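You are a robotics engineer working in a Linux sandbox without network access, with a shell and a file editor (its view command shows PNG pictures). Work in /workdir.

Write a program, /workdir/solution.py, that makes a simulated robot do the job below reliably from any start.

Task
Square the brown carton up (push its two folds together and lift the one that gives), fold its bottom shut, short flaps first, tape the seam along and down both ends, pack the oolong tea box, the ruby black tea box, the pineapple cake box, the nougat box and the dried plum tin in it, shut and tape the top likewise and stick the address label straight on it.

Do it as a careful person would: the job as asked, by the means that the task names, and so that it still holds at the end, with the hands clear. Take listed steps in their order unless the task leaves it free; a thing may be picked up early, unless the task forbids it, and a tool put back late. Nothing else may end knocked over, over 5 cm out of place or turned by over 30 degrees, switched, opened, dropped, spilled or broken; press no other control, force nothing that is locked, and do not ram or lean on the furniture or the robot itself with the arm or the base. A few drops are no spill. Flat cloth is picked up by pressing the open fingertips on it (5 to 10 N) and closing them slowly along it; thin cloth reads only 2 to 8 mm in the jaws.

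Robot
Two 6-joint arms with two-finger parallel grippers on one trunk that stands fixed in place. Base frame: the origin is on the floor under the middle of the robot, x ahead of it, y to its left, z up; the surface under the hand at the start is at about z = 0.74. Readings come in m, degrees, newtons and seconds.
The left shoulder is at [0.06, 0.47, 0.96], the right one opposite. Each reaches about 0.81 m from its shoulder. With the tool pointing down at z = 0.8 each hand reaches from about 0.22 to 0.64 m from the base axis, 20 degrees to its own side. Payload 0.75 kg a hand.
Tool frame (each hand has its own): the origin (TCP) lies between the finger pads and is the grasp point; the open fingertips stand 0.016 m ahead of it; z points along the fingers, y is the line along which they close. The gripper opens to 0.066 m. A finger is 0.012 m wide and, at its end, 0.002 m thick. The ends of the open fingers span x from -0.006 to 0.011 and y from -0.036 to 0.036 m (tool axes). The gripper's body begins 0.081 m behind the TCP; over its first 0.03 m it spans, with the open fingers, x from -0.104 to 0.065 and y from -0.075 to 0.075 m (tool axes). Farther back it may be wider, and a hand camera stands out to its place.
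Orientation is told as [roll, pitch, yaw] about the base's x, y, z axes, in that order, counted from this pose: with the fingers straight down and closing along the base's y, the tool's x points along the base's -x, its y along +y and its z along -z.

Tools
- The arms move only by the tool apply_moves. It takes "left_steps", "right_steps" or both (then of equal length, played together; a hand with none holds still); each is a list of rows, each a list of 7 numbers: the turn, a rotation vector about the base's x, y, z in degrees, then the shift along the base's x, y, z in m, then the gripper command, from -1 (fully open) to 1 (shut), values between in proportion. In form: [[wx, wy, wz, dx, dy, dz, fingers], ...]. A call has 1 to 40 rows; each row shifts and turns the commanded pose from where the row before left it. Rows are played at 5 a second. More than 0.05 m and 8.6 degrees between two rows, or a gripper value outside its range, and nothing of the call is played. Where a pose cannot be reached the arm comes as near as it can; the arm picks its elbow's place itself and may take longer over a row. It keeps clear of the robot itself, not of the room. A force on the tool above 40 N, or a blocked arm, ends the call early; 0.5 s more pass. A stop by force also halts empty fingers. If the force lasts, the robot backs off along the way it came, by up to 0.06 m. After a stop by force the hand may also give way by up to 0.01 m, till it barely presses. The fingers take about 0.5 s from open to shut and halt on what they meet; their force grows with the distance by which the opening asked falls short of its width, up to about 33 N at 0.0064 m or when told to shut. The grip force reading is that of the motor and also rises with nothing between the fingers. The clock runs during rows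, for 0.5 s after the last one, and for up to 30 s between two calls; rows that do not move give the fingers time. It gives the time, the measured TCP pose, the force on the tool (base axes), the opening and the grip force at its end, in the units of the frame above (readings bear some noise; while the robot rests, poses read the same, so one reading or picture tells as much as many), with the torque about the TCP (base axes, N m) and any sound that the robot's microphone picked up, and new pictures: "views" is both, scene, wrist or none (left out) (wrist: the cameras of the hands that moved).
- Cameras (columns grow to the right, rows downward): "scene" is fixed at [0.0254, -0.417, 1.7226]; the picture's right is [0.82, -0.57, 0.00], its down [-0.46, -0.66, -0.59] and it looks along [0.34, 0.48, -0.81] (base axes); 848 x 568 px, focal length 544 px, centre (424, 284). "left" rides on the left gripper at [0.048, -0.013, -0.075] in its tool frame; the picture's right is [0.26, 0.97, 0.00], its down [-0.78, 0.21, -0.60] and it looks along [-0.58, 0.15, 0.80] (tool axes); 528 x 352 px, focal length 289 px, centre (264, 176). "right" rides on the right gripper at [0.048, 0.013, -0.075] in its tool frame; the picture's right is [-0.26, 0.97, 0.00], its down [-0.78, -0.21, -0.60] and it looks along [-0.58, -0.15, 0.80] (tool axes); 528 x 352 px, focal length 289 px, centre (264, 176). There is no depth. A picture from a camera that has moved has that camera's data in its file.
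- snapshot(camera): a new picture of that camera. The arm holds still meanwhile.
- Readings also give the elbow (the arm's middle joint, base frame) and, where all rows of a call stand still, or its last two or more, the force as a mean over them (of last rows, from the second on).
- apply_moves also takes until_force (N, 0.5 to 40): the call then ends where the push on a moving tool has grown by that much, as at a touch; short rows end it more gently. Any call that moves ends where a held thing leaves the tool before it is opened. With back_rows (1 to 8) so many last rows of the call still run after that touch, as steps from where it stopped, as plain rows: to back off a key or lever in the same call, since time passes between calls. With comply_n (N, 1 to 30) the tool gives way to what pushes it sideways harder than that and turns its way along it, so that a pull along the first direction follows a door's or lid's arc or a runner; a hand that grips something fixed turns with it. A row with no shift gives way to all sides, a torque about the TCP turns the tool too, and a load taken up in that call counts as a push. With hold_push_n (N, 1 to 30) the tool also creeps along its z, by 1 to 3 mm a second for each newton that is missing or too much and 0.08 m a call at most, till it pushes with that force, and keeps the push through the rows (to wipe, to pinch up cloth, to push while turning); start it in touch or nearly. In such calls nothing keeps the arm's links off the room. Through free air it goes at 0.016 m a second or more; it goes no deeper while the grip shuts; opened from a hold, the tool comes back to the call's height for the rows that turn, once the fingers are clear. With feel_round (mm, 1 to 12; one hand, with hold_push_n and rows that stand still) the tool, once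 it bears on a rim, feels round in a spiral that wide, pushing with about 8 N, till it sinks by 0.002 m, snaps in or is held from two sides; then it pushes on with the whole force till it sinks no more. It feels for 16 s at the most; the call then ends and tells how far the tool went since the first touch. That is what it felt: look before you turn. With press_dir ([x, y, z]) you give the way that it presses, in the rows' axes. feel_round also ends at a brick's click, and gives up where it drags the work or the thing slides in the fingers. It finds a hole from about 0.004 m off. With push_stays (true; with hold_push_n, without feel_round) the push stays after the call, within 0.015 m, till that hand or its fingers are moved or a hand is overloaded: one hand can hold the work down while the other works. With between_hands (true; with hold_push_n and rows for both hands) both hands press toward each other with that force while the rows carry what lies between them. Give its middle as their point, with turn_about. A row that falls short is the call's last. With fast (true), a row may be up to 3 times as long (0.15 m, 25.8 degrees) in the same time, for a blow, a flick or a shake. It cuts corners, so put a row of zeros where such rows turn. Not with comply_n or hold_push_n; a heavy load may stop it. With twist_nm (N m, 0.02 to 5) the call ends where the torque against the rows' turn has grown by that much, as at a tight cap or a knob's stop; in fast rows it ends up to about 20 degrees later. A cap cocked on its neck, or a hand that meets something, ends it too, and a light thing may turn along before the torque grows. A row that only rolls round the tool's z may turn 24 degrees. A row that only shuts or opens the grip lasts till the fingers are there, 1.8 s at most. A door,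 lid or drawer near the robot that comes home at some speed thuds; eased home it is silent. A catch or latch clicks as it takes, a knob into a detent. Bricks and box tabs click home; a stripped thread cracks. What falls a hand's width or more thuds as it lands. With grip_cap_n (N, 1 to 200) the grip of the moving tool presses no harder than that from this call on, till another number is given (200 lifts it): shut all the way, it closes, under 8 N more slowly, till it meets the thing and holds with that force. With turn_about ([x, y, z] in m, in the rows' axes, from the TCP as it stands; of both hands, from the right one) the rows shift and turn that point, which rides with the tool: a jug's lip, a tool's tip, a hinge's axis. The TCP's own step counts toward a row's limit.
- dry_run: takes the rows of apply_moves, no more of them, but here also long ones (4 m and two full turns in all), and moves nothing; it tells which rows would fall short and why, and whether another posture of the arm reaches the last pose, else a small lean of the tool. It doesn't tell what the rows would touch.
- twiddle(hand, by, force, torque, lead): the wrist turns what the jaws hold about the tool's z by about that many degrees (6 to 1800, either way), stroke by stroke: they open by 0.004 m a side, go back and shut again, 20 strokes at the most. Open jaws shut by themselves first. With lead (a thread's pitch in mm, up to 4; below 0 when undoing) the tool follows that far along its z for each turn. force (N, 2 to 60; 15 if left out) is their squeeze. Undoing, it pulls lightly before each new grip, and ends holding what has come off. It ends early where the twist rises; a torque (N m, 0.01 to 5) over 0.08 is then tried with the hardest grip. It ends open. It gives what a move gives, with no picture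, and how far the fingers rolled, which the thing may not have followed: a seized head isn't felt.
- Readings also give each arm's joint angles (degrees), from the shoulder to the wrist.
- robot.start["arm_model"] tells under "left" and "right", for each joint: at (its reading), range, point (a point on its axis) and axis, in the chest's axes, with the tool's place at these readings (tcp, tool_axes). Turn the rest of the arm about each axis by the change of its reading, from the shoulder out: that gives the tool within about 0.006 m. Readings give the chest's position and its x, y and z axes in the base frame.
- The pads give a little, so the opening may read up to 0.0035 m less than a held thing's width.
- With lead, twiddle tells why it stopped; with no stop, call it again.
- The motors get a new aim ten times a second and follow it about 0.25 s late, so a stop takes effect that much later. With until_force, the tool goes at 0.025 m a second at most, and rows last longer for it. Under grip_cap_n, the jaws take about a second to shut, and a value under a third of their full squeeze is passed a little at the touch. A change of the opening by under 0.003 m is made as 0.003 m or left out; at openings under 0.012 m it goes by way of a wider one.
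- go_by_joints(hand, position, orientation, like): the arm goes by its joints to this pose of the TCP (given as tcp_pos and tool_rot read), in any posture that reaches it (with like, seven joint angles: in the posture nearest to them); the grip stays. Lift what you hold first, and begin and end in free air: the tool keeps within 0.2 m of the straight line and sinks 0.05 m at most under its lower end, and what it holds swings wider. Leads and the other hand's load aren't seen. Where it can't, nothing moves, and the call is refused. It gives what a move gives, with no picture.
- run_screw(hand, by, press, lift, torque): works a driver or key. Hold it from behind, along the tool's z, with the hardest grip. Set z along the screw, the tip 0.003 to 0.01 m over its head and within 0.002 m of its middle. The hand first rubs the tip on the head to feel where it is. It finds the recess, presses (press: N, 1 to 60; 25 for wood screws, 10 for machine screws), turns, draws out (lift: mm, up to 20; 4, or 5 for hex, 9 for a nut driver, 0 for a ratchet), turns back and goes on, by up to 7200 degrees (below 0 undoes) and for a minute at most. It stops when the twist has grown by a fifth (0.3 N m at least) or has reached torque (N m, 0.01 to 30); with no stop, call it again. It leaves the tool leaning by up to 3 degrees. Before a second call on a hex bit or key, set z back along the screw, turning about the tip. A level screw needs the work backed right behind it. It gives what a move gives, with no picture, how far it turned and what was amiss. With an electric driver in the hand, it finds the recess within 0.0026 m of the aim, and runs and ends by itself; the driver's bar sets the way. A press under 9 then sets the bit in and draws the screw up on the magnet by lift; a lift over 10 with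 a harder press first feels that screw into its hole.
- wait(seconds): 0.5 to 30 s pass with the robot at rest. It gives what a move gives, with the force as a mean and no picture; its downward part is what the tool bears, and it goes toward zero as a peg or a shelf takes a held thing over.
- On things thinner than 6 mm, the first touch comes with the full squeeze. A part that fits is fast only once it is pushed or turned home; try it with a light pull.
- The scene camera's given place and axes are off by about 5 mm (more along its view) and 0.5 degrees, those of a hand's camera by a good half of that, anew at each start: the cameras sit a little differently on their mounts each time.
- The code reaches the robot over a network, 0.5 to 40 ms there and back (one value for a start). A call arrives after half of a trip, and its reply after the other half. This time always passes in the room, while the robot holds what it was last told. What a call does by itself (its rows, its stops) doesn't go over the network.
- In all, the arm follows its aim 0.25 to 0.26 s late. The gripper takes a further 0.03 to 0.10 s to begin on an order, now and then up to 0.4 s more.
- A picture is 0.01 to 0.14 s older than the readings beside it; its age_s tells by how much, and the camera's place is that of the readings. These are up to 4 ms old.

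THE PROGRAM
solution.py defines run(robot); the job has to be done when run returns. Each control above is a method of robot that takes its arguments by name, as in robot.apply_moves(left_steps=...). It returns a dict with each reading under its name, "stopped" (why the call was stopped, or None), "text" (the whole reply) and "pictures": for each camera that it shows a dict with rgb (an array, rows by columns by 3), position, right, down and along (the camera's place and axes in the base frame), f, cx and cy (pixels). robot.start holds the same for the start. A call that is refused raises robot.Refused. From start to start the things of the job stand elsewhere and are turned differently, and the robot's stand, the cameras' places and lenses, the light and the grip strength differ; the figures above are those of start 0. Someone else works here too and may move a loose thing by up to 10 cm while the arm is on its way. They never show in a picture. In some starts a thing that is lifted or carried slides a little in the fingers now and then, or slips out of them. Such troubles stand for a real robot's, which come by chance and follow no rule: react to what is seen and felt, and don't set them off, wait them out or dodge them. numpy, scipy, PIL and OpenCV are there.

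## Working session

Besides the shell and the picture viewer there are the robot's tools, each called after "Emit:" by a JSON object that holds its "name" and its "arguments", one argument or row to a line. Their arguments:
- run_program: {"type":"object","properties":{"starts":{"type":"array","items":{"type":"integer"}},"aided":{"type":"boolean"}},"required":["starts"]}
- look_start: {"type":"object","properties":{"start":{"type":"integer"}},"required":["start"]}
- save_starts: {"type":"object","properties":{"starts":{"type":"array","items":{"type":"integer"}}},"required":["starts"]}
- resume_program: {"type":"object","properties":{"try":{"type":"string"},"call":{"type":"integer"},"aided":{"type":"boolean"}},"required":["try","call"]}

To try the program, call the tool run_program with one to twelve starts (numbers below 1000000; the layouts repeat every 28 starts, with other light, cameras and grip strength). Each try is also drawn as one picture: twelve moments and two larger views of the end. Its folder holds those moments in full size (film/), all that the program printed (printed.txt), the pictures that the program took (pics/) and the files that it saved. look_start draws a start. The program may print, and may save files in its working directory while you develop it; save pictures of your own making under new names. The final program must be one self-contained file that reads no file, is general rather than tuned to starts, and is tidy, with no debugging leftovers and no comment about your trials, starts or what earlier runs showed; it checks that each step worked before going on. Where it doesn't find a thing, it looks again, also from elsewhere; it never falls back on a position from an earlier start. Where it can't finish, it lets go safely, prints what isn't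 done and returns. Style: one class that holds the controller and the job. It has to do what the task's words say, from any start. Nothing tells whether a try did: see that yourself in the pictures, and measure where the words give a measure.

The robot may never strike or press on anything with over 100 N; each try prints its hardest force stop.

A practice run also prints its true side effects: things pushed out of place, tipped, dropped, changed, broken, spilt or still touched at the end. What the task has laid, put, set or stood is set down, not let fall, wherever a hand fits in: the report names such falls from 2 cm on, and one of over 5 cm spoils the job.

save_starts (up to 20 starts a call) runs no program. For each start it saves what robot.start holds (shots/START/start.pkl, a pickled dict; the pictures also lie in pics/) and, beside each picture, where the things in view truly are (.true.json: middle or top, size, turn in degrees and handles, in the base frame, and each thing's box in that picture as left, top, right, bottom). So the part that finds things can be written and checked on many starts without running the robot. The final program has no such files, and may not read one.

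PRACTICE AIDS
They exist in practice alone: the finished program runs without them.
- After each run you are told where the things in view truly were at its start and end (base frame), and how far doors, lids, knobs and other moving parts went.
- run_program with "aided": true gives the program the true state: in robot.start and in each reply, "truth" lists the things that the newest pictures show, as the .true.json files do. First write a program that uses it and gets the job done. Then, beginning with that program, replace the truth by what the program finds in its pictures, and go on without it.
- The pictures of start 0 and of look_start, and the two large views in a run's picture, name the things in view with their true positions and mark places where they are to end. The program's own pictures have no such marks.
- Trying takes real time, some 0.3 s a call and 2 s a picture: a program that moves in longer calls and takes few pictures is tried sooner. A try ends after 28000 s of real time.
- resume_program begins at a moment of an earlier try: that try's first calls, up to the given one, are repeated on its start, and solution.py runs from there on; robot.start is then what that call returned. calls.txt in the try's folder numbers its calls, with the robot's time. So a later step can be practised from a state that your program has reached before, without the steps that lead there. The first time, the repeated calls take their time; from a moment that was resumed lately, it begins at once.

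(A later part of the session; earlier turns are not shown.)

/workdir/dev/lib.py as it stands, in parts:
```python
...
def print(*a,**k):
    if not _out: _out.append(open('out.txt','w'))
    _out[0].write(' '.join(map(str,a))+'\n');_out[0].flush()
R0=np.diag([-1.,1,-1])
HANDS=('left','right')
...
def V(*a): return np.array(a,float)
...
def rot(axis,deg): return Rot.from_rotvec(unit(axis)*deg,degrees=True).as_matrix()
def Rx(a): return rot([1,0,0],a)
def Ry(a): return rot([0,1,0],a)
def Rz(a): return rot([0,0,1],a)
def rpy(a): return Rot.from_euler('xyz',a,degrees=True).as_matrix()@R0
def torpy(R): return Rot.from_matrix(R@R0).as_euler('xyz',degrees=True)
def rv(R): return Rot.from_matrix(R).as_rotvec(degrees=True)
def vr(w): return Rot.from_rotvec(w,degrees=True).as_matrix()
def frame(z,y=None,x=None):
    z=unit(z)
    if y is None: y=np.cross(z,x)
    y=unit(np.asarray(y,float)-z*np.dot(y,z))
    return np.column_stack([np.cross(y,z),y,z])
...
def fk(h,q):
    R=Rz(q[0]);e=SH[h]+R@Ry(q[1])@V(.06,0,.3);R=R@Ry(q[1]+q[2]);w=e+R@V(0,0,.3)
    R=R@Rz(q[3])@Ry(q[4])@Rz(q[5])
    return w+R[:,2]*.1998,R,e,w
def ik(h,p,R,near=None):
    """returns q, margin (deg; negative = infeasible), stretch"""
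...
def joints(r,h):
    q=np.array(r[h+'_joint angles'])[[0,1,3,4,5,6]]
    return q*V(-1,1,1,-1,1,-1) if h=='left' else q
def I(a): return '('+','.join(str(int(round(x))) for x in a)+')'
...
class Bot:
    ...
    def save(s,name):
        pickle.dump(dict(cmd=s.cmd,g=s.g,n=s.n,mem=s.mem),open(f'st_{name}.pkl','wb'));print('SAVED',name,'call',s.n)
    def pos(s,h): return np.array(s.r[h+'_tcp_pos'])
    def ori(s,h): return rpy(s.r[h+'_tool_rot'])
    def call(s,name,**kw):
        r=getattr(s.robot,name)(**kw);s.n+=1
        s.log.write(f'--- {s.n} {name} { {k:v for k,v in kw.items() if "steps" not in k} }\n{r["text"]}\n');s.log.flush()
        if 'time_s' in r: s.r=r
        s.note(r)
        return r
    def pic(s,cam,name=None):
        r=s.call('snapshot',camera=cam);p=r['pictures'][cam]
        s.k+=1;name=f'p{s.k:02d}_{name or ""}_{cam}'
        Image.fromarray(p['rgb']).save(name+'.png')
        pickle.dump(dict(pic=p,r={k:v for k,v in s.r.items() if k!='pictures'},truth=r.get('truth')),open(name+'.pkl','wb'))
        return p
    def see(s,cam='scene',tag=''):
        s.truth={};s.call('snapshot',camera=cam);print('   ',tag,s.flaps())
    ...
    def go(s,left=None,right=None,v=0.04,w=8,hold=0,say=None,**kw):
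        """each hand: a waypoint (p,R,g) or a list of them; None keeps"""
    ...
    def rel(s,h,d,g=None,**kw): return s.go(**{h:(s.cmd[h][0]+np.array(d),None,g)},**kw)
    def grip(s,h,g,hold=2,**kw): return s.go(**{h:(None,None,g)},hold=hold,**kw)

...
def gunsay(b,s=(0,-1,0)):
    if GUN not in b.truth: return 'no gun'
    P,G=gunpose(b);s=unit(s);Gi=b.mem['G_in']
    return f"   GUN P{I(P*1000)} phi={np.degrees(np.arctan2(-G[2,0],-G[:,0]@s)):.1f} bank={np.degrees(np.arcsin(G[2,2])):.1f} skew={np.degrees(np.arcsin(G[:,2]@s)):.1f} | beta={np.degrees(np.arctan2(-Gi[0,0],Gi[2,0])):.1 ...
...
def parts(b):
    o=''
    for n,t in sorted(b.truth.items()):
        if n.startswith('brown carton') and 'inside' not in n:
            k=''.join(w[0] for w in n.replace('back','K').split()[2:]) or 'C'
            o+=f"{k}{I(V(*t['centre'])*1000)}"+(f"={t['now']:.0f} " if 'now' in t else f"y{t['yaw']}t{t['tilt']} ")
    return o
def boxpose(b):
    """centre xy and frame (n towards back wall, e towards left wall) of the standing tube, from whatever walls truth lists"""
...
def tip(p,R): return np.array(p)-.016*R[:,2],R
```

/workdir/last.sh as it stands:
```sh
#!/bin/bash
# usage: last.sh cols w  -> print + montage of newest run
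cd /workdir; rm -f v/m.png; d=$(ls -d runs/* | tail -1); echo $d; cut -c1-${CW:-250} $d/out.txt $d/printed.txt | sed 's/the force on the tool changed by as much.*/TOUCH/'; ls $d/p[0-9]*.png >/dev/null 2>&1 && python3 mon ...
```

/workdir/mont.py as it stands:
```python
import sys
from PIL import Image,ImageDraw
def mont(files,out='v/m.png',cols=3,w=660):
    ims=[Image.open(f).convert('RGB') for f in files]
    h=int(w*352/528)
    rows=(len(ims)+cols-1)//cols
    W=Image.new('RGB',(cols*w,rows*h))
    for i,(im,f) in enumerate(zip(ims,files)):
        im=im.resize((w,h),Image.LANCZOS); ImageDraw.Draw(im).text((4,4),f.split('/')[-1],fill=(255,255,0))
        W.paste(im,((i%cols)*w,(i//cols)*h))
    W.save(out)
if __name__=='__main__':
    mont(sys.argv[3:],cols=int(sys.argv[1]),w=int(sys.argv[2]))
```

```bash
cd /workdir; cat >> dev/lib.py <<'E'
def track(h,q,poses,step=6):
    """follow poses from joint state q; returns end q, least margin, greatest stretch"""
    p0,R0_,_,_=fk(h,q);mg=999;dm=0
    for t in poses:
        p,R=t[0],t[1];w=rv(R@R0_.T);n=int(max(np.linalg.norm(w)/step,np.linalg.norm(p-p0)/.02))+1
        for k in range(1,n+1):
            q2,m,d=ik(h,p0+(p-p0)*k/n,vr(w*k/n)@R0_,q)
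            if np.abs(q2-q).max()>50: m=min(m,-50)
            q=q2;mg=min(mg,m);dm=max(dm,d)
        p0,R0_=p,R
    return q,mg,dm
def branches(h,p,R):
    q,_,_=ik(h,p,R);w=lambda x:(x+180)%360-180
    return [q,V(q[0],q[1],q[2],w(q[3]+180),-q[4],w(q[5]+180))]
def reach(b,h,pose,then=(),g=None,say='reach',**kw):
    p,R=pose[:2]
    q,m,d=track(h,joints(b.r,h),[pose]);m2=track(h,q,then)[1] if len(then) else 99
    if min(m,m2)>3: return b.go(**{h:(p,R,g)},say=say,**kw)
    c=[(min(track(h,q,[pose]+list(then))[1],99),tuple(q)) for q in branches(h,p,R)];m,q=max(c);q=np.array(q)
    print('  by joints',h,q.round(),round(m))
    q=q*V(-1,1,1,-1,1,-1) if h=='left' else q
    b.call('go_by_joints',hand=h,position=list(map(float,p)),orientation=list(map(float,torpy(R))),like=[float(x) for x in np.insert(q,2,0)])
    b.cmd[h]=[np.array(p),R]
    return b.go(**{h:(p,R,g)},say=say,hold=1)
E
cat > solution.py <<'E'
import sys; sys.path.insert(0,'/workdir/dev')
from lib import *
def run(robot):
    b=Bot(robot,'/workdir/runs/031_start0/st_front.pkl');b.see()
    c,n,e=boxpose(b);H=.916
    b.rel('right',[0,-.08,.04],say='back')
    hd=V(.408,-.241,.769);R=Rz(3)@Ry(-60)@R0
    reach(b,'right',(V(.38,-.28,.98),R),g=-1)
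    b.go(right=(hd+V(-0.03,0,0.08),R))
    b.go(right=(hd+V(0,0,-0.003),R),v=0.015,say='down')
    b.grip('right',1,say='grip')
    b.go(right=(hd+V(0,-.02,0.15),R),v=0.015,say='lift')
    b.go(right=(V(.42,-.36,1.08),R0),hold=3,say='hang');b.see();print(gunsay(b))
    def pinchl(t,out=0,r=.056):
        Rr=rot(-e,t);R=Rr@frame(-e*np.cos(.3)-Z*np.sin(.3),x=Z)
        return c+n*.0768+Z*H+Rr@(Z*r)+e*.098-R[:,2]*out,R
    p,R=pinchl(0,.08)
    reach(b,'left',(p+Z*.06,R),[pinchl(0),pinchl(40),pinchl(82)],g=0)
    b.go(left=pinchl(0,.07));b.go(left=pinchl(0),v=.015,say='in');b.grip('left',1,hold=3,say='grip');b.see()
    c=V(.39,-.10,0);n=V(1,0,0);e=V(0,1,0)
    b.go(left=pinchl(0),v=.015,w=3,say='drag');b.see()
    for t in (30,60,82):
        b.go(left=pinchl(t),w=4,hold=1,say=f't{t}');b.see()
    b.pic('scene');b.call('wait',seconds=2)
    b.go(left=pinchl(48),w=6);b.grip('left',0.3);b.go(left=pinchl(48,.07),v=.02,say='off');b.see()
    b.pic('scene');print(parts(b));b.save('long')
E
```

```text
(no output)
```

Emit:
{"name": "resume_program", "arguments": {
  "try": "031_start0",
  "call": 178,
  "aided": true
}}

```text
start 0: the program ran to its end; ended at 365 s after 31 calls; force stops 0; side effects: parcel gun is still touched; picture: runs/032_start0/film.png
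truly, at the start (base frame, m): brown carton middle [0.47, 0.155, 0.742], turned -90.0 degrees; oolong tea box middle [0.555, 0.452, 0.766], turned -92.0 degrees; brown carton inside top [0.425, 0.155, 0.818], turned -90.0 degrees; ruby black tea box middle [0.551, 0.358, 0.766], turned -92.0 degrees; pineapple cake box middle [0.442, 0.456, 0.764], turned -92.0 degrees; nougat box middle [0.438, 0.362, 0.764], turned -92.0 degrees; dried plum tin middle [0.343, 0.413, 0.766], turned -92.0 degrees; address label middle [0.419, -0.387, 0.815], turned -91.0 degrees; label feeder middle [0.445, -0.388, 0.777], turned -91.0 degrees; white parts board middle [0.455, 0.409, 0.743], turned -92.0 degrees; brown carton left bottom flap middle [0.385, 0.19, 0.748], turned to 0.0 degrees (shut 90.0, open 0.0); brown carton front bottom flap middle [0.381, 0.155, 0.742], turned to 0.0 degrees (shut 90.0, open 0.0); brown carton left wall middle [0.47, 0.19, 0.748], turned to 2.0 degrees (shut 90.0, open 0.0); red tape gun middle [0.492, -0.218, 0.769], turned 3.0 degrees; brown carton left top flap middle [0.555, 0.19, 0.748], turned to 0.0 degrees (shut 90.0, open 0.0); brown carton front top flap middle [0.559, 0.155, 0.742], turned to 0.0 degrees (shut 90.0, open 0.0)
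truly, at the end (base frame, m): brown carton middle [0.338, -0.064, 0.866], turned -79.0 degrees; oolong tea box middle [0.555, 0.452, 0.766], turned -92.0 degrees; ruby black tea box middle [0.551, 0.358, 0.766], turned -92.0 degrees; pineapple cake box middle [0.442, 0.456, 0.764], turned -92.0 degrees; nougat box middle [0.438, 0.362, 0.764], turned -92.0 degrees; dried plum tin middle [0.343, 0.413, 0.766], turned -92.0 degrees; address label middle [0.42, -0.388, 0.815], turned -92.0 degrees; brown carton left bottom flap middle [0.399, 0.022, 0.915], turned to 86.9 degrees (shut 90.0, open 0.0); brown carton back bottom flap middle [0.489, -0.037, 0.955], turned to 1.1 degrees (shut 90.0, open 0.0); brown carton front bottom flap middle [0.362, -0.059, 0.946], turned to 39.7 degrees (shut 90.0, open 0.0); brown carton left wall middle [0.392, 0.059, 0.866], turned to 89.1 degrees (shut 90.0, open 0.0); brown carton back wall middle [0.49, -0.037, 0.866], turned to 90.9 degrees (shut 90.0, open 0.0); red tape gun middle [0.457, -0.325, 0.964], turned 0.0 degrees; brown carton right bottom flap middle [0.429, -0.123, 0.917], turned to 84.9 degrees (shut 90.0, open 0.0); brown carton right wall middle [0.436, -0.16, 0.866], turned to 89.1 degrees (shut 90.0, open 0.0); brown carton left top flap middle [0.392, 0.06, 0.782], turned to -1.0 degrees (shut 90.0, open 0.0)
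truly, parts that move: brown carton left bottom flap turns from 90 (shut) to 0 (open) degrees: 0 at the start, 0 to 107 on the way, 86.9 at the end; brown carton front bottom flap turns from 90 (shut) to 0 (open) degrees: 0 at the start, 0 to 78.2 on the way, 39.7 at the end; brown carton left wall turns from 90 (shut) to 0 (open) degrees: 2 at the start, 2 to 91.4 on the way, 89.1 at the end; brown carton left top flap turns from 90 (shut) to 0 (open) degrees: 0 at the start, -1 to 0 on the way, -1 at the end; brown carton front top flap turns from 90 (shut) to 0 (open) degrees: 0 at the start, 0 to 1.3 on the way, 1.3 at the end; brown carton back bottom flap turns from 90 (shut) to 0 (open) degrees: 0.2 at the start, -1.8 to 1.5 on the way, 1.1 at the end; brown carton back wall turns from 90 (shut) to 0 (open) degrees: 90.4 at the start, 88.6 to 92.8 on the way, 90.9 at the end; brown carton right wall turns from 90 (shut) to 0 (open) degrees: 89.6 at the start, 87.2 to 91.4 on the way, 89.1 at the end
```

```bash
cd /workdir; ./last.sh 2 700
```

```text
runs/032_start0
     Kbf=-0.9 Kw=88.7 fbf=40.9 lbf=84.5 lw=91.3 rbf=87.6 rtf=-0.3 rw=91.3  C[0.317, 0.006, 0.866] y-63.0 t90
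[180] 329s back r:(423,-190,987) e(3,3,-13) r(1,3,0) F(5,2,-2) w26  
  by joints right [ 51. -12. 140.  93. -40. -65.] 38
[182] 334s reach r:(380,-281,970) e(0,-1,-10) r(-1,1,0) F(2,2,-1) w66  
[184] 337s down r:(405,-244,762) e(-3,-3,-4) r(-1,1,0) F(-1,-2,3) w66  
[185] 338s grip r:(406,-243,761) e(-2,-2,-5) r(0,1,0) F(-1,0,2) w22  
[186] 341s lift r:(404,-263,901) e(-4,-2,-18) r(-2,2,0) F(2,3,-6) w22  
  !! IK right [ 0.4185 -0.3476  1.0599] [ 0. -7.  0.] [  20.   -1.   92.  178.  -82. -160.] 0.463
[187] 343s hang r:(416,-345,1050) e(0,0,0) r(0,0,0) F(-5,-2,-7) w22  right hand out of reach, approached as far as the arm can: row 8 (row 8: joint 4 at its end (1 is at the shoulder); short by 0.026 m and 8.0 degrees)
     Kbf=-0.9 Ktf=1.5 Kw=88.7 fbf=40.9 lbf=84.5 lw=91.3 rbf=87.6 rw=91.3  C[0.317, 0.006, 0.866] y-63.0 t90
   GUN P(504,-377,830) phi=90.7 bank=16.8 skew=-7.7 | beta=9.9 pitch=1.7 Pin(-60,-22,230)
  by joints left [-16. -15. 135.  84. -45. 116.] -50
[190] 349s reach l:(376,232,1046) e(2,-1,-9) r(1,2,0) F(-1,0,0) w33  
[192] 351s in l:(406,169,966) e(-3,4,-6) r(1,1,0) F(-3,2,1) w33  
[193] 353s grip l:(406,168,966) e(-2,3,-6) r(1,1,0) F(-4,3,2) w0  
     Kbf=-1.0 Ktf=1.4 Kw=88.8 fbf=40.5 lbf=84.5 ltf=-1.0 lw=91.2 rbf=87.5  C[0.332, 0.003, 0.866] y-64.0 t90
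[195] 356s drag l:(466,2,965) e(-1,4,-7) r(1,0,1) F(-6,5,2) w0  
     Kbf=-0.8 Ktf=1.3 Kw=88.8 fbf=40.2 lbf=84.5 lw=91.2 rbf=87.4 rw=91.2  C[0.346, -0.06, 0.866] y-81.0 t90
[197] 358s t30 l:(439,-1,938) e(0,1,-27) r(2,2,0) F(5,-3,-2) w0  
     Kbf=1.5 Kw=88.9 fbf=39.8 lbf=84.5 ltf=-1.0 lw=91.1 rbf=87.3 rw=91.1  C[0.343, -0.064, 0.866] y-81.0 t90
  !! IK left [ 0.4311 -0.002   0.9568] [-71.  46.  25.] [-40.  30.  99.  63. -43. 177.] 0.437
[199] 359s t60 l:(432,-1,934) e(0,0,0) r(0,0,0) F(4,-4,-3) w0  left hand out of reach, approached as far as the arm can: row 4 (row 4: joint 6 at its end (1 is at the shoulder); short by 0.006 m and 4.0 degrees)
     Kbf=1.5 Kw=88.9 fbf=39.7 lbf=84.5 ltf=-1.0 lw=91.1 rbf=87.3 rw=91.1  C[0.342, -0.064, 0.866] y-81.0 t90
  !! IK left [ 0.4305 -0.0012  0.9334] [-70.  44.  26.] [ -40.   32.  100.   61.  -43. -178.] 0.435
[201] 360s t82 l:(432,-1,934) e(0,0,0) r(0,0,0) F(2,-1,-3) w0  left hand out of reach, approached as far as the arm can: row 1 (row 1: joint 6 at its end (1 is at the shoulder); short by 0.003 m and 4.0 degrees)
     Kbf=1.5 Kw=88.9 fbf=39.7 lbf=84.5 ltf=-1.0 lw=91.1 rbf=87.3 rw=91.1  C[0.342, -0.064, 0.866] y-81.0 t90
  !! IK left [ 0.4286 -0.0016  0.9439] [-71.  44.  25.] [ -41.   31.  100.   61.  -43. -178.] 0.433
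[205] 363s None l:(431,-1,934) e(0,0,0) r(0,0,0) F(1,0,-3) w0  left hand out of reach, approached as far as the arm can: row 1 (row 1: joint 6 at its end (1 is at the shoulder); short by 0.008 m and 4.0 degrees)
  !! IK left [0.4254 0.0154 0.9423] [-69.  45.  26.] [-39.  29. 103.  64. -44. 179.] 0.423
[207] 365s off l:(431,-1,942) e(0,0,0) r(0,0,0) F(4,-5,-2) w23  left hand out of reach, approached as far as the arm can: row 1 (row 1: joint 6 at its end (1 is at the shoulder); short by 0.014 m and 2.0 degrees)
     Kbf=1.1 Kw=90.9 fbf=39.7 lbf=86.9 ltf=-1.0 lw=89.1 rbf=84.9 rw=89.1  C[0.338, -0.064, 0.866] y-79.0 t90
C(338,-64,866)y-79.0t90 Kbf(489,-37,955)=1 Kw(490,-37,866)=91 fbf(362,-59,946)=40 lbf(399,22,915)=87 ltf(392,60,782)=-1 lw(392,59,866)=89 rbf(429,-123,917)=85 rw(436,-160,866)=89 
SAVED long call 209
```

View /workdir/v/m.png

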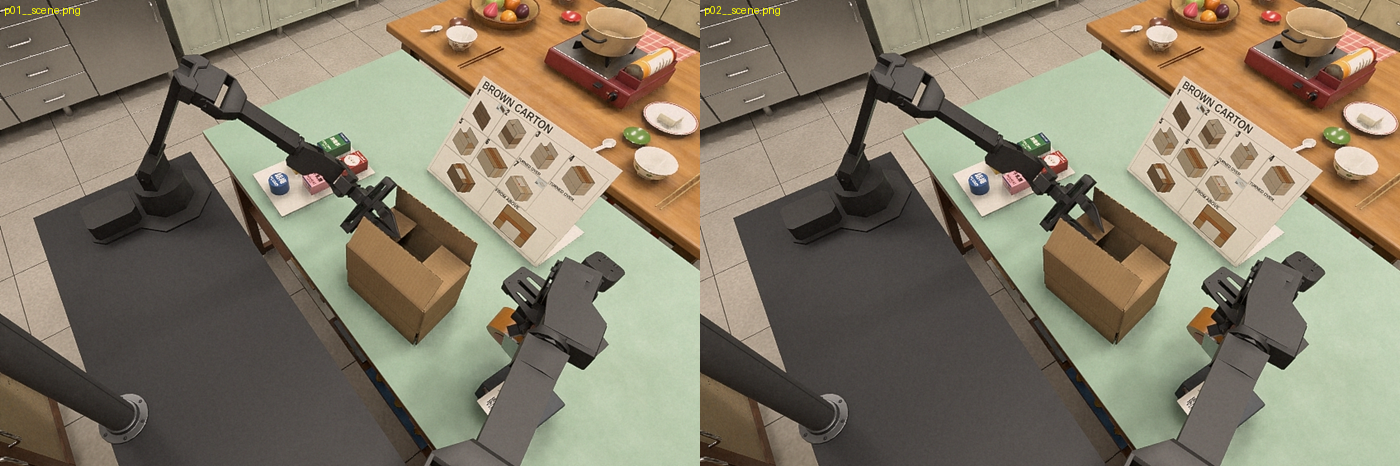

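```bash
cd /workdir; python3 - <<'E'
import re
s=open('dev/lib.py').read()
s=s.replace("pickle.dump(dict(cmd=s.cmd,g=s.g,n=s.n,mem=s.mem),","pickle.dump(dict(cmd=s.cmd,g=s.g,n=s.n,mem=s.mem,r={k:v for k,v in s.r.items() if k!='pictures'},truth=s.truth),")
open('dev/lib.py','w').write(s)
E
cat > dev/fake.py <<'E'
"""offline stand-in: python3 dev/fake.py RUN CALL  (follows rows exactly, reports joint limits)"""
import sys,os,glob,pickle,copy
sys.path.insert(0,'/workdir/dev');sys.path.insert(0,'/workdir')
import lib
from lib import *
class Fake:
    class Refused(Exception): pass
    def __init__(s,r,truth):
        s.r=dict(r);s.truth=truth;s.q={h:joints(r,h) for h in HANDS};s.P={h:[np.array(r[h+'_tcp_pos']),rpy(r[h+'_tool_rot'])] for h in HANDS};s.start=s.out()
    def out(s,text=''):
        r=dict(s.r);r.update(text=text,stopped=None,truth=s.truth,pictures={c:dict(rgb=np.zeros((4,4,3),np.uint8)) for c in('scene','left','right')})
        for h in HANDS:
            r[h+'_tcp_pos']=list(s.P[h][0]);r[h+'_tool_rot']=list(torpy(s.P[h][1]));q=s.q[h]*(V(-1,1,1,-1,1,-1) if h=='left' else 1);r[h+'_joint angles']=list(np.insert(q,2,0));r[h+'_force']=[0,0,0]
        return r
    def apply_moves(s,left_steps=None,right_steps=None,**k):
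        t=''
        for h,rows in(('left',left_steps),('right',right_steps)):
            if not rows: continue
            mg=999;dm=0
            for w in rows:
                s.P[h]=[s.P[h][0]+w[3:6],vr(w[:3])@s.P[h][1]];q,m,d=ik(h,*s.P[h],s.q[h]);s.q[h]=q;mg=min(mg,m);dm=max(dm,d)
            t+=f'{h[0]}q{I(s.q[h])} m{mg:.0f} d{dm:.3f} '
        return s.out(t)
    def go_by_joints(s,hand,position,orientation,like=None):
        s.P[hand]=[np.array(position),rpy(orientation)];s.q[hand]=ik(hand,*s.P[hand],joints({hand+'_joint angles':like},hand) if like else s.q[hand])[0];return s.out()
    def snapshot(s,**k): return s.out()
    def wait(s,**k): return s.out()
if __name__=='__main__':
    d=glob.glob(f'/workdir/runs/{sys.argv[1]}*')[0];n=int(sys.argv[2])
    st=[x for x in (pickle.load(open(f,'rb')) for f in glob.glob(d+'/st_*.pkl')) if x['n']==n and 'r' in x]
    if st: r,truth=st[0]['r'],list(st[0]['truth'].values())
    else:
        r=[x for x in pickle.load(open(d+'/hist.pkl','rb')) if x['n']<=n][-1]['r']
        truth=[x for x in (pickle.load(open(f,'rb')) for f in sorted(glob.glob(d+'/p[0-9]*scene.pkl'))) if x['r']['time_s']<=r['time_s']+1][-1]['truth']
    os.makedirs('/tmp/fk',exist_ok=True);os.chdir('/tmp/fk')
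    import solution;solution.run(Fake(r,truth))
    import re
    sys.stdout.write(''.join(re.sub(r' e\(.*?w\d+ ',' ',l) for l in open('out.txt') if not l.startswith(('    ','C('))))
E
cat > solution.py <<'E'
import sys; sys.path.insert(0,'/workdir/dev')
from lib import *
def run(robot):
    b=Bot(robot,'/workdir/runs/031_start0/st_front.pkl');b.see()
    c,n,e=boxpose(b);H=.916
    def RR(sg,a=50):
        a=np.radians(a);return frame(-Z*np.cos(a)-sg*e*np.sin(a),x=-sg*e)
    def pose(sg,t,r=.055,off=.008,dz=0):
        t=np.radians(t);return tip(c+sg*n*(.0768-r*np.sin(t)+off*np.cos(t))+Z*(H+r*np.cos(t)+off*np.sin(t)+dz),RR(sg))+(1,)
    b.rel('right',[0,-.03,.05],say='back')
    b.go(left=[(V(.42,.2,1.06),RR(1),1),pose(1,0,off=.04,dz=.06),pose(1,0,off=.03)],right=[(V(.36,-.16,1.04),None,1),pose(-1,15,off=.04,dz=.03),pose(-1,15,off=.03)],say='pre')
    b.go(left=pose(1,15),right=pose(-1,40),v=.008,say='sq');b.see()
    b.go(left=pose(1,40),right=pose(-1,45),v=.008,say='sq');b.see()
    c=V(.39,-.06,0);n=V(1,0,0);e=V(0,1,0)
    b.go(left=pose(1,45),right=pose(-1,45),v=.015,w=3,say='drag');b.see();b.pic('scene')
    for t in (65,90):
        b.go(left=pose(1,t),right=pose(-1,t),v=.008,say=f'sq{t}');b.see()
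    b.go(left=pose(1,90,dz=-.015),right=pose(-1,90,dz=-.015),v=.008,hold=10,say=f'sq{t}');b.see();b.pic('scene')
    b.go(left=pose(1,45,dz=.03),right=pose(-1,45,dz=.03),v=.015);b.see()
    b.go(left=([.38,.25,1.05],R0),right=([.38,-.30,1.0],Ry(-30)@R0,-1),say='away')
    b.pic('scene');print(parts(b));b.save('long')
    hd=V(.408,-.241,.769);R=Rz(3)@Ry(-60)@R0
    b.go(right=(hd+V(-0.03,0,0.08),R))
    b.go(right=(hd+V(0,0,-0.003),R),v=0.015,say='down')
    b.grip('right',1,say='grip')
    b.go(right=(hd+V(0,-.04,0.15),R),v=0.015,say='lift')
    b.go(right=(V(.42,-.32,1.10),Ry(-20)@R0),hold=3,say='hang');b.pic('scene');print(gunsay(b));b.save('gun')
E
python3 dev/fake.py 031 178
```

```text
[180] 328s back r:(418,-141,995)  rq(19,35,85,77,95,-62) m31 d0.488 
[181] 328s pre l:(474,103,977) r:(305,-8,972)  lq(-33,17,98,-53,30,-111) m23 d0.594 rq(46,23,89,54,60,87) m31 d0.481 
[182] 328s sq l:(441,86,978) r:(345,12,958)  lq(-38,14,103,-52,26,-114) m54 d0.437 rq(45,31,78,53,63,89) m39 d0.507 
[184] 328s sq l:(421,76,970) r:(348,13,956)  lq(-41,13,105,-53,22,-114) m57 d0.421 rq(44,32,77,53,64,89) m38 d0.510 
[186] 328s drag l:(433,-47,967) r:(343,-71,956)  lq(-44,37,66,-48,49,-110) m33 d0.539 rq(42,11,110,63,39,90) m41 d0.497 
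[189] 328s sq65 l:(420,-47,953) r:(357,-71,942)  lq(-45,36,71,-51,46,-107) m33 d0.535 rq(40,14,109,64,39,87) m56 d0.400 
[191] 328s sq90 l:(411,-47,930) r:(365,-71,919)  lq(-46,36,75,-54,43,-103) m34 d0.524 rq(39,18,109,68,38,82) m52 d0.400 
[193] 328s sq90 l:(411,-47,915) r:(365,-71,904)  lq(-46,38,76,-56,41,-100) m32 d0.515 rq(39,19,109,71,37,78) m51 d0.399 
[196] 328s None l:(433,-47,997) r:(343,-71,986)  lq(-44,36,62,-45,52,-115) m33 d0.547 rq(42,9,107,57,41,97) m53 d0.405 
[198] 328s away l:(380,251,1046) r:(377,-298,985)  lq(-35,6,85,0,89,-35) m35 d0.545 rq(38,-13,124,-25,46,54) m54 d0.418 
SAVED long call 199
[200] 328s None r:(375,-239,834)  rq(57,22,140,-117,51,165) m10 d0.307 
[201] 328s down r:(405,-239,751)  rq(52,41,132,-130,56,177) m-2 d0.298 
[202] 328s grip r:(405,-239,751)  rq(52,41,132,-130,56,177) m-2 d0.298 
[203] 328s lift r:(405,-279,904)  rq(46,5,143,-116,40,149) m-1 d0.291 
[204] 328s hang r:(417,-318,1085)  rq(27,-7,96,-9,72,31) m39 d0.448 
   GUN P(636,-261,769) phi=1.3 bank=89.9 skew=0.0 | beta=69.1 pitch=4.7 Pin(-91,54,374)
SAVED gun call 205
```

```bash
cd /workdir; sed -i 's/R=Rz(3)@Ry(-60)@R0/R=Rz(3)@Ry(-48)@R0/' solution.py; python3 dev/fake.py 031 178 | tail -8
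```

```text
SAVED long call 199
[200] 328s None r:(375,-239,834)  rq(53,16,138,-105,36,148) m27 d0.314 
[201] 328s down r:(405,-239,751)  rq(48,34,131,-125,39,168) m7 d0.303 
[202] 328s grip r:(405,-239,751)  rq(48,34,131,-125,39,168) m7 d0.303 
[203] 328s lift r:(405,-279,904)  rq(42,1,137,-90,28,121) m9 d0.297 
[204] 328s hang r:(417,-318,1085)  rq(27,-7,96,-9,72,31) m46 d0.448 
   GUN P(636,-261,769) phi=1.3 bank=89.9 skew=0.0 | beta=69.1 pitch=4.7 Pin(-91,54,374)
SAVED gun call 205
```

Emit:
{"name": "resume_program", "arguments": {
  "try": "031_start0",
  "call": 178,
  "aided": true
}}

```text
start 0: the program ran to its end; ended at 362 s after 27 calls; force stops 2, the hardest at 60 N; side effects: none; picture: runs/033_start0/film.png
truly, at the start (base frame, m): brown carton middle [0.47, 0.155, 0.742], turned -90.0 degrees; oolong tea box middle [0.555, 0.452, 0.766], turned -92.0 degrees; brown carton inside top [0.425, 0.155, 0.818], turned -90.0 degrees; ruby black tea box middle [0.551, 0.358, 0.766], turned -92.0 degrees; pineapple cake box middle [0.442, 0.456, 0.764], turned -92.0 degrees; nougat box middle [0.438, 0.362, 0.764], turned -92.0 degrees; dried plum tin middle [0.343, 0.413, 0.766], turned -92.0 degrees; address label middle [0.419, -0.387, 0.815], turned -91.0 degrees; label feeder middle [0.445, -0.388, 0.777], turned -91.0 degrees; white parts board middle [0.455, 0.409, 0.743], turned -92.0 degrees; brown carton left bottom flap middle [0.385, 0.19, 0.748], turned to 0.0 degrees (shut 90.0, open 0.0); brown carton front bottom flap middle [0.381, 0.155, 0.742], turned to 0.0 degrees (shut 90.0, open 0.0); brown carton left wall middle [0.47, 0.19, 0.748], turned to 2.0 degrees (shut 90.0, open 0.0); red tape gun middle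 [0.492, -0.218, 0.769], turned 3.0 degrees; brown carton left top flap middle [0.555, 0.19, 0.748], turned to 0.0 degrees (shut 90.0, open 0.0); brown carton front top flap middle [0.559, 0.155, 0.742], turned to 0.0 degrees (shut 90.0, open 0.0)
truly, at the end (base frame, m): brown carton middle [0.32, -0.281, 0.901], turned -73.0 degrees; oolong tea box middle [0.555, 0.452, 0.766], turned -92.0 degrees; ruby black tea box middle [0.551, 0.358, 0.766], turned -92.0 degrees; pineapple cake box middle [0.442, 0.456, 0.764], turned -92.0 degrees; nougat box middle [0.438, 0.362, 0.764], turned -92.0 degrees; dried plum tin middle [0.343, 0.413, 0.766], turned -92.0 degrees; address label middle [0.419, -0.387, 0.815], turned -91.0 degrees; brown carton right bottom flap middle [0.402, -0.302, 0.974], turned to 96.3 degrees (shut 90.0, open 0.0); brown carton right wall middle [0.421, -0.352, 0.952], turned to 91.9 degrees (shut 90.0, open 0.0); brown carton front bottom flap middle [0.333, -0.241, 0.971], turned to 47.0 degrees (shut 90.0, open 0.0); brown carton back bottom flap middle [0.448, -0.194, 0.985], turned to 1.1 degrees (shut 90.0, open 0.0); brown carton back wall middle [0.464, -0.23, 0.905], turned to 88.1 degrees (shut 90.0, open 0.0); brown carton right top flap middle [0.435, -0.386, 0.876], turned to 1.3 degrees (shut 90.0, open 0.0); brown carton left bottom flap middle [0.366, -0.171, 0.915], turned to 84.9 degrees (shut 90.0, open 0.0); brown carton back top flap middle [0.478, -0.267, 0.825], turned to 3.1 degrees (shut 90.0, open 0.0); brown carton front top flap middle [0.334, -0.318, 0.821], turned to -0.8 degrees (shut 90.0, open 0.0)
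truly, parts that move: brown carton left bottom flap turns from 90 (shut) to 0 (open) degrees: 0 at the start, 0 to 89.1 on the way, 84.9 at the end; brown carton front bottom flap turns from 90 (shut) to 0 (open) degrees: 0 at the start, 0 to 87.3 on the way, 47 at the end; brown carton left wall turns from 90 (shut) to 0 (open) degrees: 2 at the start, 2 to 91.3 on the way, 90 at the end; brown carton left top flap turns from 90 (shut) to 0 (open) degrees: 0 at the start, 0 to 0 on the way, 0 at the end; brown carton front top flap turns from 90 (shut) to 0 (open) degrees: 0 at the start, -0.8 to 2.5 on the way, -0.8 at the end; brown carton back bottom flap turns from 90 (shut) to 0 (open) degrees: -0.9 at the start, -0.9 to 5.7 on the way, 1.1 at the end; brown carton right bottom flap turns from 90 (shut) to 0 (open) degrees: 87.6 at the start, 85.4 to 172 on the way, 96.3 at the end; brown carton right wall turns from 90 (shut) to 0 (open) degrees: 91.3 at the start, 87.4 to 91.9 on the way, 91.9 at the end
```

```bash
cd /workdir; ./last.sh 2 700
```

```text
runs/033_start0
     Kbf=-0.9 Kw=88.7 fbf=40.9 lbf=84.5 lw=91.3 rbf=87.6 rtf=-0.3 rw=91.3  C[0.317, 0.006, 0.866] y-63.0 t90
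[180] 329s back r:(422,-140,994) e(1,2,-16) r(0,3,0) F(5,2,-1) w26  
[181] 336s pre l:(478,105,984) e(3,4,3) r(1,0,0) F(0,0,2) w0 r:(307,-11,986) e(-1,-1,-1) r(-2,-1,0) F(-2,-2,0) w0  
[182] 338s sq l:(448,90,974) e(7,5,-7) r(1,1,0) F(4,-1,1) w0 r:(342,10,970) e(-6,0,-4) r(-2,-1,0) F(-5,-6,0) w0  
     Kbf=5.6 Ktf=-1.4 Kw=89.4 fbf=45.0 lbf=85.8 lw=90.6 rbf=87.1 rw=90.6  C[0.305, -0.006, 0.866] y-60.0 t90
[184] 339s sq l:(426,78,960) e(4,4,-13) r(2,1,0) F(5,-3,0) w0 r:(346,10,967) e(-6,-2,-4) r(-2,0,0) F(-5,-5,0) w0  
     Kbf=2.7 Ktf=-1.3 Kw=90.6 fbf=47.9 lbf=87.2 lw=89.4 rbf=86.3 rw=89.4  C[0.292, -0.027, 0.866] y-51.0 t90
[186] 341s drag l:(434,-40,966) e(1,7,-5) r(1,1,0) F(-7,5,0) w0 r:(343,-71,961) e(-3,1,-10) r(-2,1,0) F(5,4,0) w0  
     Kbf=1.3 Ktf=-1.3 Kw=90.7 fbf=53.6 ftf=2.5 lbf=87.7 lw=89.3 rbf=86.8 rw=89.3  C[0.271, -0.088, 0.866] y-70.0 t90
[189] 343s sq65 l:(425,-43,956) e(5,4,0) r(0,1,1) F(7,-4,9) w0 r:(352,-72,957) e(-8,0,0) r(-2,0,0) F(-4,-2,2) w0  
     Kbf=5.6 Ktf=-1.4 Kw=90.7 fbf=50.4 lbf=87.5 lw=89.3 rbf=86.4 rtf=-0.3 rw=89.3  C[0.266, -0.093, 0.866] y-69.0 t90
[191] 344s sq90 l:(423,-45,960) e(11,3,25) r(-2,1,3) F(10,-6,20) w0 r:(362,-70,941) e(-7,2,7) r(-1,0,0) F(-4,-1,7) w0  
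     Kbf=4.7 Ktf=-6.8 Kw=91.7 fbf=64.2 lbf=88.8 lw=88.3 rbf=87.3 rw=88.3  C[0.264, -0.097, 0.866] y-67.0 t90
[193] 347s sq90 l:(424,-46,961) e(13,2,42) r(-3,0,3) F(10,0,29) w0 r:(365,-69,935) e(-3,4,16) r(0,-2,0) F(-6,-2,15) w0  
     Kbf=3.7 Ktf=-7.7 Kw=92.0 fbf=70.1 lbf=89.1 lw=88.0 rbf=87.7 rw=88.0  C[0.264, -0.098, 0.866] y-66.0 t90
     Kbf=1.4 Ktf=-0.8 Kw=90.0 fbf=40.9 ftf=2.0 lbf=86.0 lw=90.0 rbf=86.1 rw=90.0  C[0.264, -0.097, 0.866] y-68.0 t90
[198] 353s away l:(380,250,1044) e(0,0,-6) r(1,2,0) F(5,-3,3) w0 r:(376,-298,995) e(-4,2,-5) r(0,1,0) F(4,4,1) w66  
C(280,-169,866)y-76.0t90 Kbf(429,-134,955)=1 Ktf(407,-39,778)=-1 Kw(430,-133,866)=90 fbf(303,-164,947)=38 ftf(281,-169,778)=2 lbf(337,-80,916)=86 lw(293,35,866)=90 rbf(372,-223,916)=85 rtf(381,-260,782)=0 rw(381,-260,866)=90 
SAVED long call 199
[200] 355s None r:(388,-249,917) e(0,0,0) r(0,0,0) F(-1,0,8) w66  stopped in row 5 (right hand): the force on the tool passed its limit at 60 N (the readings are from after the stop); the commanded pose is now the measured one
[201] 357s down r:(403,-244,921) e(0,0,0) r(0,0,0) F(-3,-1,10) w66  stopped in row 5 (right hand): the force on the tool passed its limit at 47 N (the readings are from after the stop); the commanded pose is now the measured one
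[202] 358s grip r:(403,-243,924) e(-1,1,4) r(0,0,0) F(-1,-2,9) w4  
[203] 359s lift r:(407,-277,919) e(-1,4,0) r(1,0,0) F(1,2,6) w4  
[204] 362s hang r:(417,-316,1092) e(0,0,0) r(0,0,0) F(0,0,0) w0  stopped in row 7 (right hand): the held thing left the tool; the commanded pose is now the measured one
   GUN P(645,-245,769) phi=0.3 bank=89.9 skew=0.0 | beta=70.8 pitch=13.7 Pin(-110,71,380)
SAVED gun call 205
```

View /workdir/v/m.png

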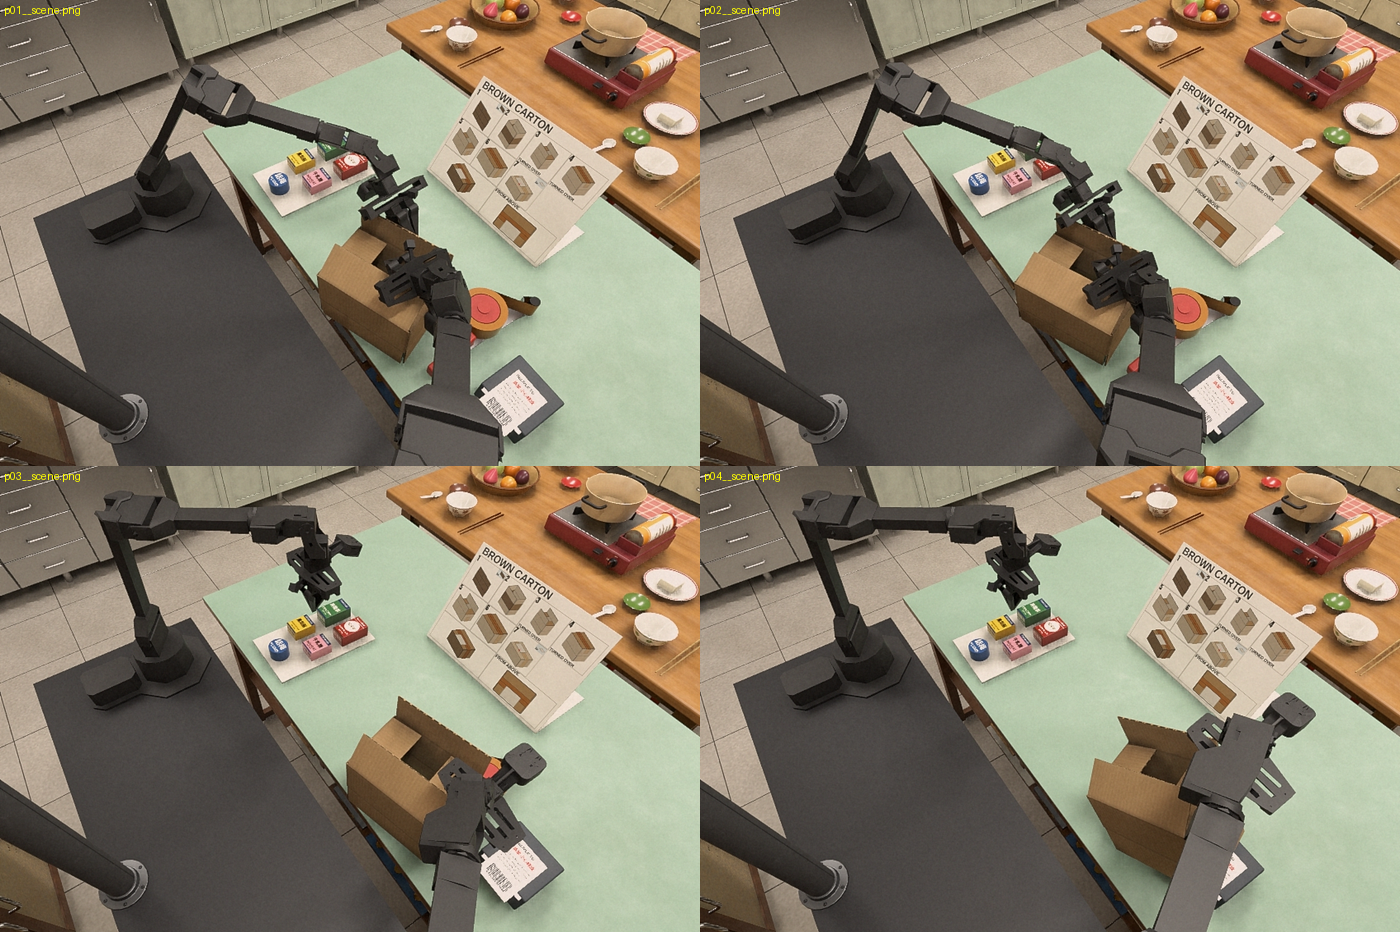

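```bash
cd /workdir; cat > /tmp/a.py <<'E'
import sys; sys.path.insert(0,'/workdir/dev')
from lib import *
import builtins
P=builtins.print
H=.916
for h,sg,fl in (('left',1,1),('left',1,-1),('right',-1,-1),('right',-1,1)):
  for dl in (15,30,45,60):
    for xs in (1,-1):
      o=[]
      for cx,cy in((.38,.0),(.40,.08),(.47,.05),(.40,-.08)):
        for yaw in(-10,20):
          c=V(cx,cy,0);n=Rz(yaw)@V(1,0,0);e=np.cross(Z,n)
          def pin(t,out=0):
            Rr=rot(-fl*e,t);R=Rr@frame(-sg*e*np.cos(np.radians(dl))-Z*np.sin(np.radians(dl)),x=Z*xs)
            return c+fl*n*.0768+Z*H+Rr@(Z*.056)+sg*e*.09-R[:,2]*out,R
          seq=[pin(0,.07),pin(0),pin(40),pin(82)]
          o.append(max((track(h,q,seq)[1],i) for i,q in enumerate(branches(h,*seq[0]))))
      P(h,'back' if fl>0 else 'front',dl,xs,' '.join(f'{m:4.0f}{"+-"[i]}' for m,i in o))
E
cd /tmp; python3 a.py
```

```text
left back 15 1   34+    3+   35+   19+   20+   23+   23+   -3+
left back 15 -1   28-   39-   19-   33-   18-   41-   23-   39-
left back 30 1   37+  -50-   39+  -50-   22+   -3+   24+  -50-
left back 30 -1   32-   42-   24-   35-   19-   45-   24-   39-
left back 45 1   11+  -50-   26+  -50-   21+  -50-    4+  -50-
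left back 45 -1   30-  -50-   24-  -50-   14-  -50-   21-   37+
left back 60 1   35+  -50-   -3+  -50-    2+  -50-  -50-  -50-
left back 60 -1   35+   42+   20-   45+    1-   42+  -50-   32+
left front 15 1   30+   17+   31+   23+   20+   38+   22-   12+
left front 15 -1   30+   30-   31+   23-   20+   31-   22-   37-
left front 30 1   23+   40+   22+   34+   11+   34+   13+   33-
left front 30 -1   23+   40+   22+   34+   11+   34+   13+   33-
left front 45 1   15+   23+   10+   37+   -9+   28+   -6-   13+
left front 45 -1   15+   36+   10+   37+   -9+   28+   -6-   27+
left front 60 1    2+    9+   -2+   24+  -10+   20+  -10+    4+
left front 60 -1    2+   29+   -2+   28+  -10+   20+  -10+   20+
right front 15 1   34+   23+   33+   13-   28-   -2-   31+   23+
right front 15 -1   30-   23+   33-   13-   28-   -2-   31+   23+
right front 30 1   36+   15+   28-   -4-   22-  -11-   37+   12+
right front 30 -1   36+   15+   28-   -4-   22-  -11-   37+   12+
right front 45 1   30+    3+   21+  -10+   12+  -10+   29+   -1+
right front 45 -1   30+    3+   21+  -10+   12+  -10+   29+   -1+
right front 60 1   23+  -10+   11+  -10+  -10-  -11+   19+  -17+
right front 60 -1   23+  -10+   11+  -10+  -10-  -11+   19+  -17+
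right back 15 1   24+   24+   18+    6+   31+   -3+   39+   26+
right back 15 -1   39-   18-   37-    6-   33-   -3-   33-   10-
right back 30 1   -3+   27+  -50-    2+    4+    1+   13+   30+
right back 30 -1   43-   20-   39-    2-   35-    1-   38-   13-
right back 45 1  -50-   27+  -50-    6+   33+    5+  -50-   32+
right back 45 -1  -50-   17-  -50-    6-   33+    5-   37-   12-
right back 60 1  -50-    2+  -50-  -50-  -50-    7+  -50-   18+
right back 60 -1   44+    6-   35+  -50-   25+    3-   34+    8-
```

```bash
cd /workdir; cat > solution.py <<'E'
import sys; sys.path.insert(0,'/workdir/dev')
from lib import *
def run(robot):
    b=Bot(robot,'/workdir/runs/031_start0/st_front.pkl');b.see()
    c,n,e=boxpose(b);H=.916
    b.rel('right',[0,-.08,.06],say='back')
    hd=V(.408,-.241,.769);R=Rz(3)@Ry(-48)@R0
    b.go(right=[(V(.38,-.30,.98),Rx(30)@Ry(-20)@R0,-1),(hd+V(-0.03,0,0.10),R)])
    b.go(right=(hd+V(0,0,-0.001),R),v=0.015,say='down')
    b.grip('right',1,say='grip')
    b.go(right=(hd+V(0,-.02,0.15),R),v=0.015,say='lift')
    b.go(right=(V(.42,-.34,1.10),Ry(-20)@R0),hold=3,say='hang');b.see();print(gunsay(b))
    def pinchl(t,out=0,r=.054):
        Rr=rot(-e,t);R=Rr@frame(-e*np.cos(.35)-Z*np.sin(.35),x=-Z)
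        return c+n*.0768+Z*(H+.004)+Rr@(Z*r)+e*.092-R[:,2]*out,R
    p,R=pinchl(0,.08)
    reach(b,'left',(p+Z*.06,R),[pinchl(0),pinchl(40),pinchl(82)],g=-1)
    b.go(left=pinchl(0,.07));b.pic('left');b.go(left=pinchl(0),v=.015,say='in');b.pic('left');b.grip('left',1,hold=3,say='grip');b.see()
    c=V(.40,-.06,0);n=V(1,0,0);e=V(0,1,0)
    b.go(left=pinchl(0),v=.015,w=3,say='drag');b.see();b.pic('scene')
    for t in (30,60,82):
        b.go(left=pinchl(t),w=4,hold=1,say=f't{t}');b.see()
    b.pic('scene');b.call('wait',seconds=2)
    b.go(left=pinchl(42),w=6);b.grip('left',0.2);b.go(left=pinchl(42,.07),v=.02,say='off');b.see()
    b.pic('scene');print(parts(b));b.save('long')
E
python3 dev/fake.py 031 178
```

```text
[180] 328s back r:(418,-191,1005)  rq(13,31,89,74,100,-64) m26 d0.483 
[181] 328s None r:(375,-239,854)  rq(53,11,137,-99,35,140) m33 d0.449 
[182] 328s down r:(405,-239,753)  rq(48,34,131,-125,39,167) m8 d0.303 
[183] 328s grip r:(405,-239,753)  rq(48,34,131,-125,39,167) m8 d0.303 
[184] 328s lift r:(405,-259,904)  rq(45,3,134,-87,30,119) m10 d0.298 
[185] 328s hang r:(417,-338,1085)  rq(24,-9,98,-8,72,27) m48 d0.442 
   GUN P(636,-261,769) phi=1.3 bank=89.9 skew=0.0 | beta=69.1 pitch=4.7 Pin(-90,74,375)
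  by joints left [-18. -16. 132.  91. -42. -72.] 36
[188] 328s reach l:(378,226,1061)  lq(-18,-16,132,91,-42,-72) m46 d0.298 
[189] 328s None l:(382,218,998)  lq(-20,-6,138,73,-43,-50) m40 d0.284 
[191] 328s in l:(412,159,974)  lq(-28,6,129,61,-38,-42) m42 d0.314 
[193] 328s grip l:(412,159,974)  lq(-28,6,129,61,-38,-42) m49 d0.314 
[195] 328s drag l:(477,32,974)  lq(-31,34,82,97,-54,-71) m36 d0.493 
[198] 328s t30 l:(450,32,967)  lq(-35,27,98,77,-43,-25) m37 d0.486 
[200] 328s t60 l:(430,32,947)  lq(-39,28,109,49,-46,30) m42 d0.434 
[202] 328s t82 l:(423,32,928)  lq(-40,33,112,36,-57,62) m37 d0.397 
[206] 328s None l:(441,32,960)  lq(-37,26,103,66,-42,-3) m39 d0.421 
[207] 328s None l:(441,32,960)  lq(-37,26,103,66,-42,-3) m44 d0.421 
[208] 328s off l:(425,98,978)  lq(-30,17,115,70,-48,-2) m46 d0.409 
SAVED long call 210
```

Emit:
{"name": "resume_program", "arguments": {
  "try": "031_start0",
  "call": 178,
  "aided": true
}}

```text
start 0: the program ran to its end; ended at 369 s after 32 calls; force stops 0; side effects: parcel gun is still touched; picture: runs/034_start0/film.png
truly, at the start (base frame, m): brown carton middle [0.47, 0.155, 0.742], turned -90.0 degrees; oolong tea box middle [0.555, 0.452, 0.766], turned -92.0 degrees; brown carton inside top [0.425, 0.155, 0.818], turned -90.0 degrees; ruby black tea box middle [0.551, 0.358, 0.766], turned -92.0 degrees; pineapple cake box middle [0.442, 0.456, 0.764], turned -92.0 degrees; nougat box middle [0.438, 0.362, 0.764], turned -92.0 degrees; dried plum tin middle [0.343, 0.413, 0.766], turned -92.0 degrees; address label middle [0.419, -0.387, 0.815], turned -91.0 degrees; label feeder middle [0.445, -0.388, 0.777], turned -91.0 degrees; white parts board middle [0.455, 0.409, 0.743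], turned -92.0 degrees; brown carton left bottom flap middle [0.385, 0.19, 0.748], turned to 0.0 degrees (shut 90.0, open 0.0); brown carton front bottom flap middle [0.381, 0.155, 0.742], turned to 0.0 degrees (shut 90.0, open 0.0); brown carton left wall middle [0.47, 0.19, 0.748], turned to 2.0 degrees (shut 90.0, open 0.0); red tape gun middle [0.492, -0.218, 0.769], turned 3.0 degrees; brown carton left top flap middle [0.555, 0.19, 0.748], turned to 0.0 degrees (shut 90.0, open 0.0); brown carton front top flap middle [0.559, 0.155, 0.742], turned to 0.0 degrees (shut 90.0, open 0.0)
truly, at the end (base frame, m): brown carton middle [0.307, -0.06, 0.866], turned -92.0 degrees; oolong tea box middle [0.555, 0.452, 0.766], turned -92.0 degrees; brown carton inside top [0.384, -0.062, 0.911], turned -92.0 degrees; ruby black tea box middle [0.551, 0.358, 0.766], turned -92.0 degrees; pineapple cake box middle [0.442, 0.456, 0.764], turned -92.0 degrees; nougat box middle [0.438, 0.362, 0.764], turned -92.0 degrees; dried plum tin middle [0.343, 0.413, 0.766], turned -92.0 degrees; address label middle [0.419, -0.387, 0.815], turned -91.0 degrees; brown carton left bottom flap middle [0.386, 0.012, 0.916], turned to 86.1 degrees (shut 90.0, open 0.0); red tape gun middle [0.438, -0.321, 1.001], turned 11.0 degrees; brown carton back bottom flap middle [0.437, -0.063, 0.946], turned to 39.7 degrees (shut 90.0, open 0.0); brown carton front bottom flap middle [0.331, -0.06, 0.947], turned to 38.3 degrees (shut 90.0, open 0.0); brown carton back wall middle [0.461, -0.064, 0.866], turned to 89.9 degrees (shut 90.0, open 0.0); brown carton right bottom flap middle [0.382, -0.135, 0.916], turned to 85.9 degrees (shut 90.0, open 0.0); brown carton back top flap middle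 [0.461, -0.064, 0.778], turned to 0.4 degrees (shut 90.0, open 0.0); brown carton front top flap middle [0.308, -0.06, 0.778], turned to 1.6 degrees (shut 90.0, open 0.0)
truly, parts that move: brown carton left bottom flap turns from 90 (shut) to 0 (open) degrees: 0 at the start, 0 to 88.6 on the way, 86.1 at the end; brown carton front bottom flap turns from 90 (shut) to 0 (open) degrees: 0 at the start, 0 to 40.9 on the way, 38.3 at the end; brown carton left wall turns from 90 (shut) to 0 (open) degrees: 2 at the start, 2 to 91.3 on the way, 90.1 at the end; brown carton left top flap turns from 90 (shut) to 0 (open) degrees: 0 at the start, 0 to 0 on the way, 0 at the end; brown carton front top flap turns from 90 (shut) to 0 (open) degrees: 0 at the start, 0 to 1.6 on the way, 1.6 at the end; brown carton back bottom flap turns from 90 (shut) to 0 (open) degrees: -0.9 at the start, -1 to 73 on the way, 39.7 at the end; brown carton right bottom flap turns from 90 (shut) to 0 (open) degrees: 87.6 at the start, 85.9 to 88.6 on the way, 85.9 at the end; brown carton right wall turns from 90 (shut) to 0 (open) degrees: 91.3 at the start, 91.2 to 91.3 on the way, 91.2 at the end
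```

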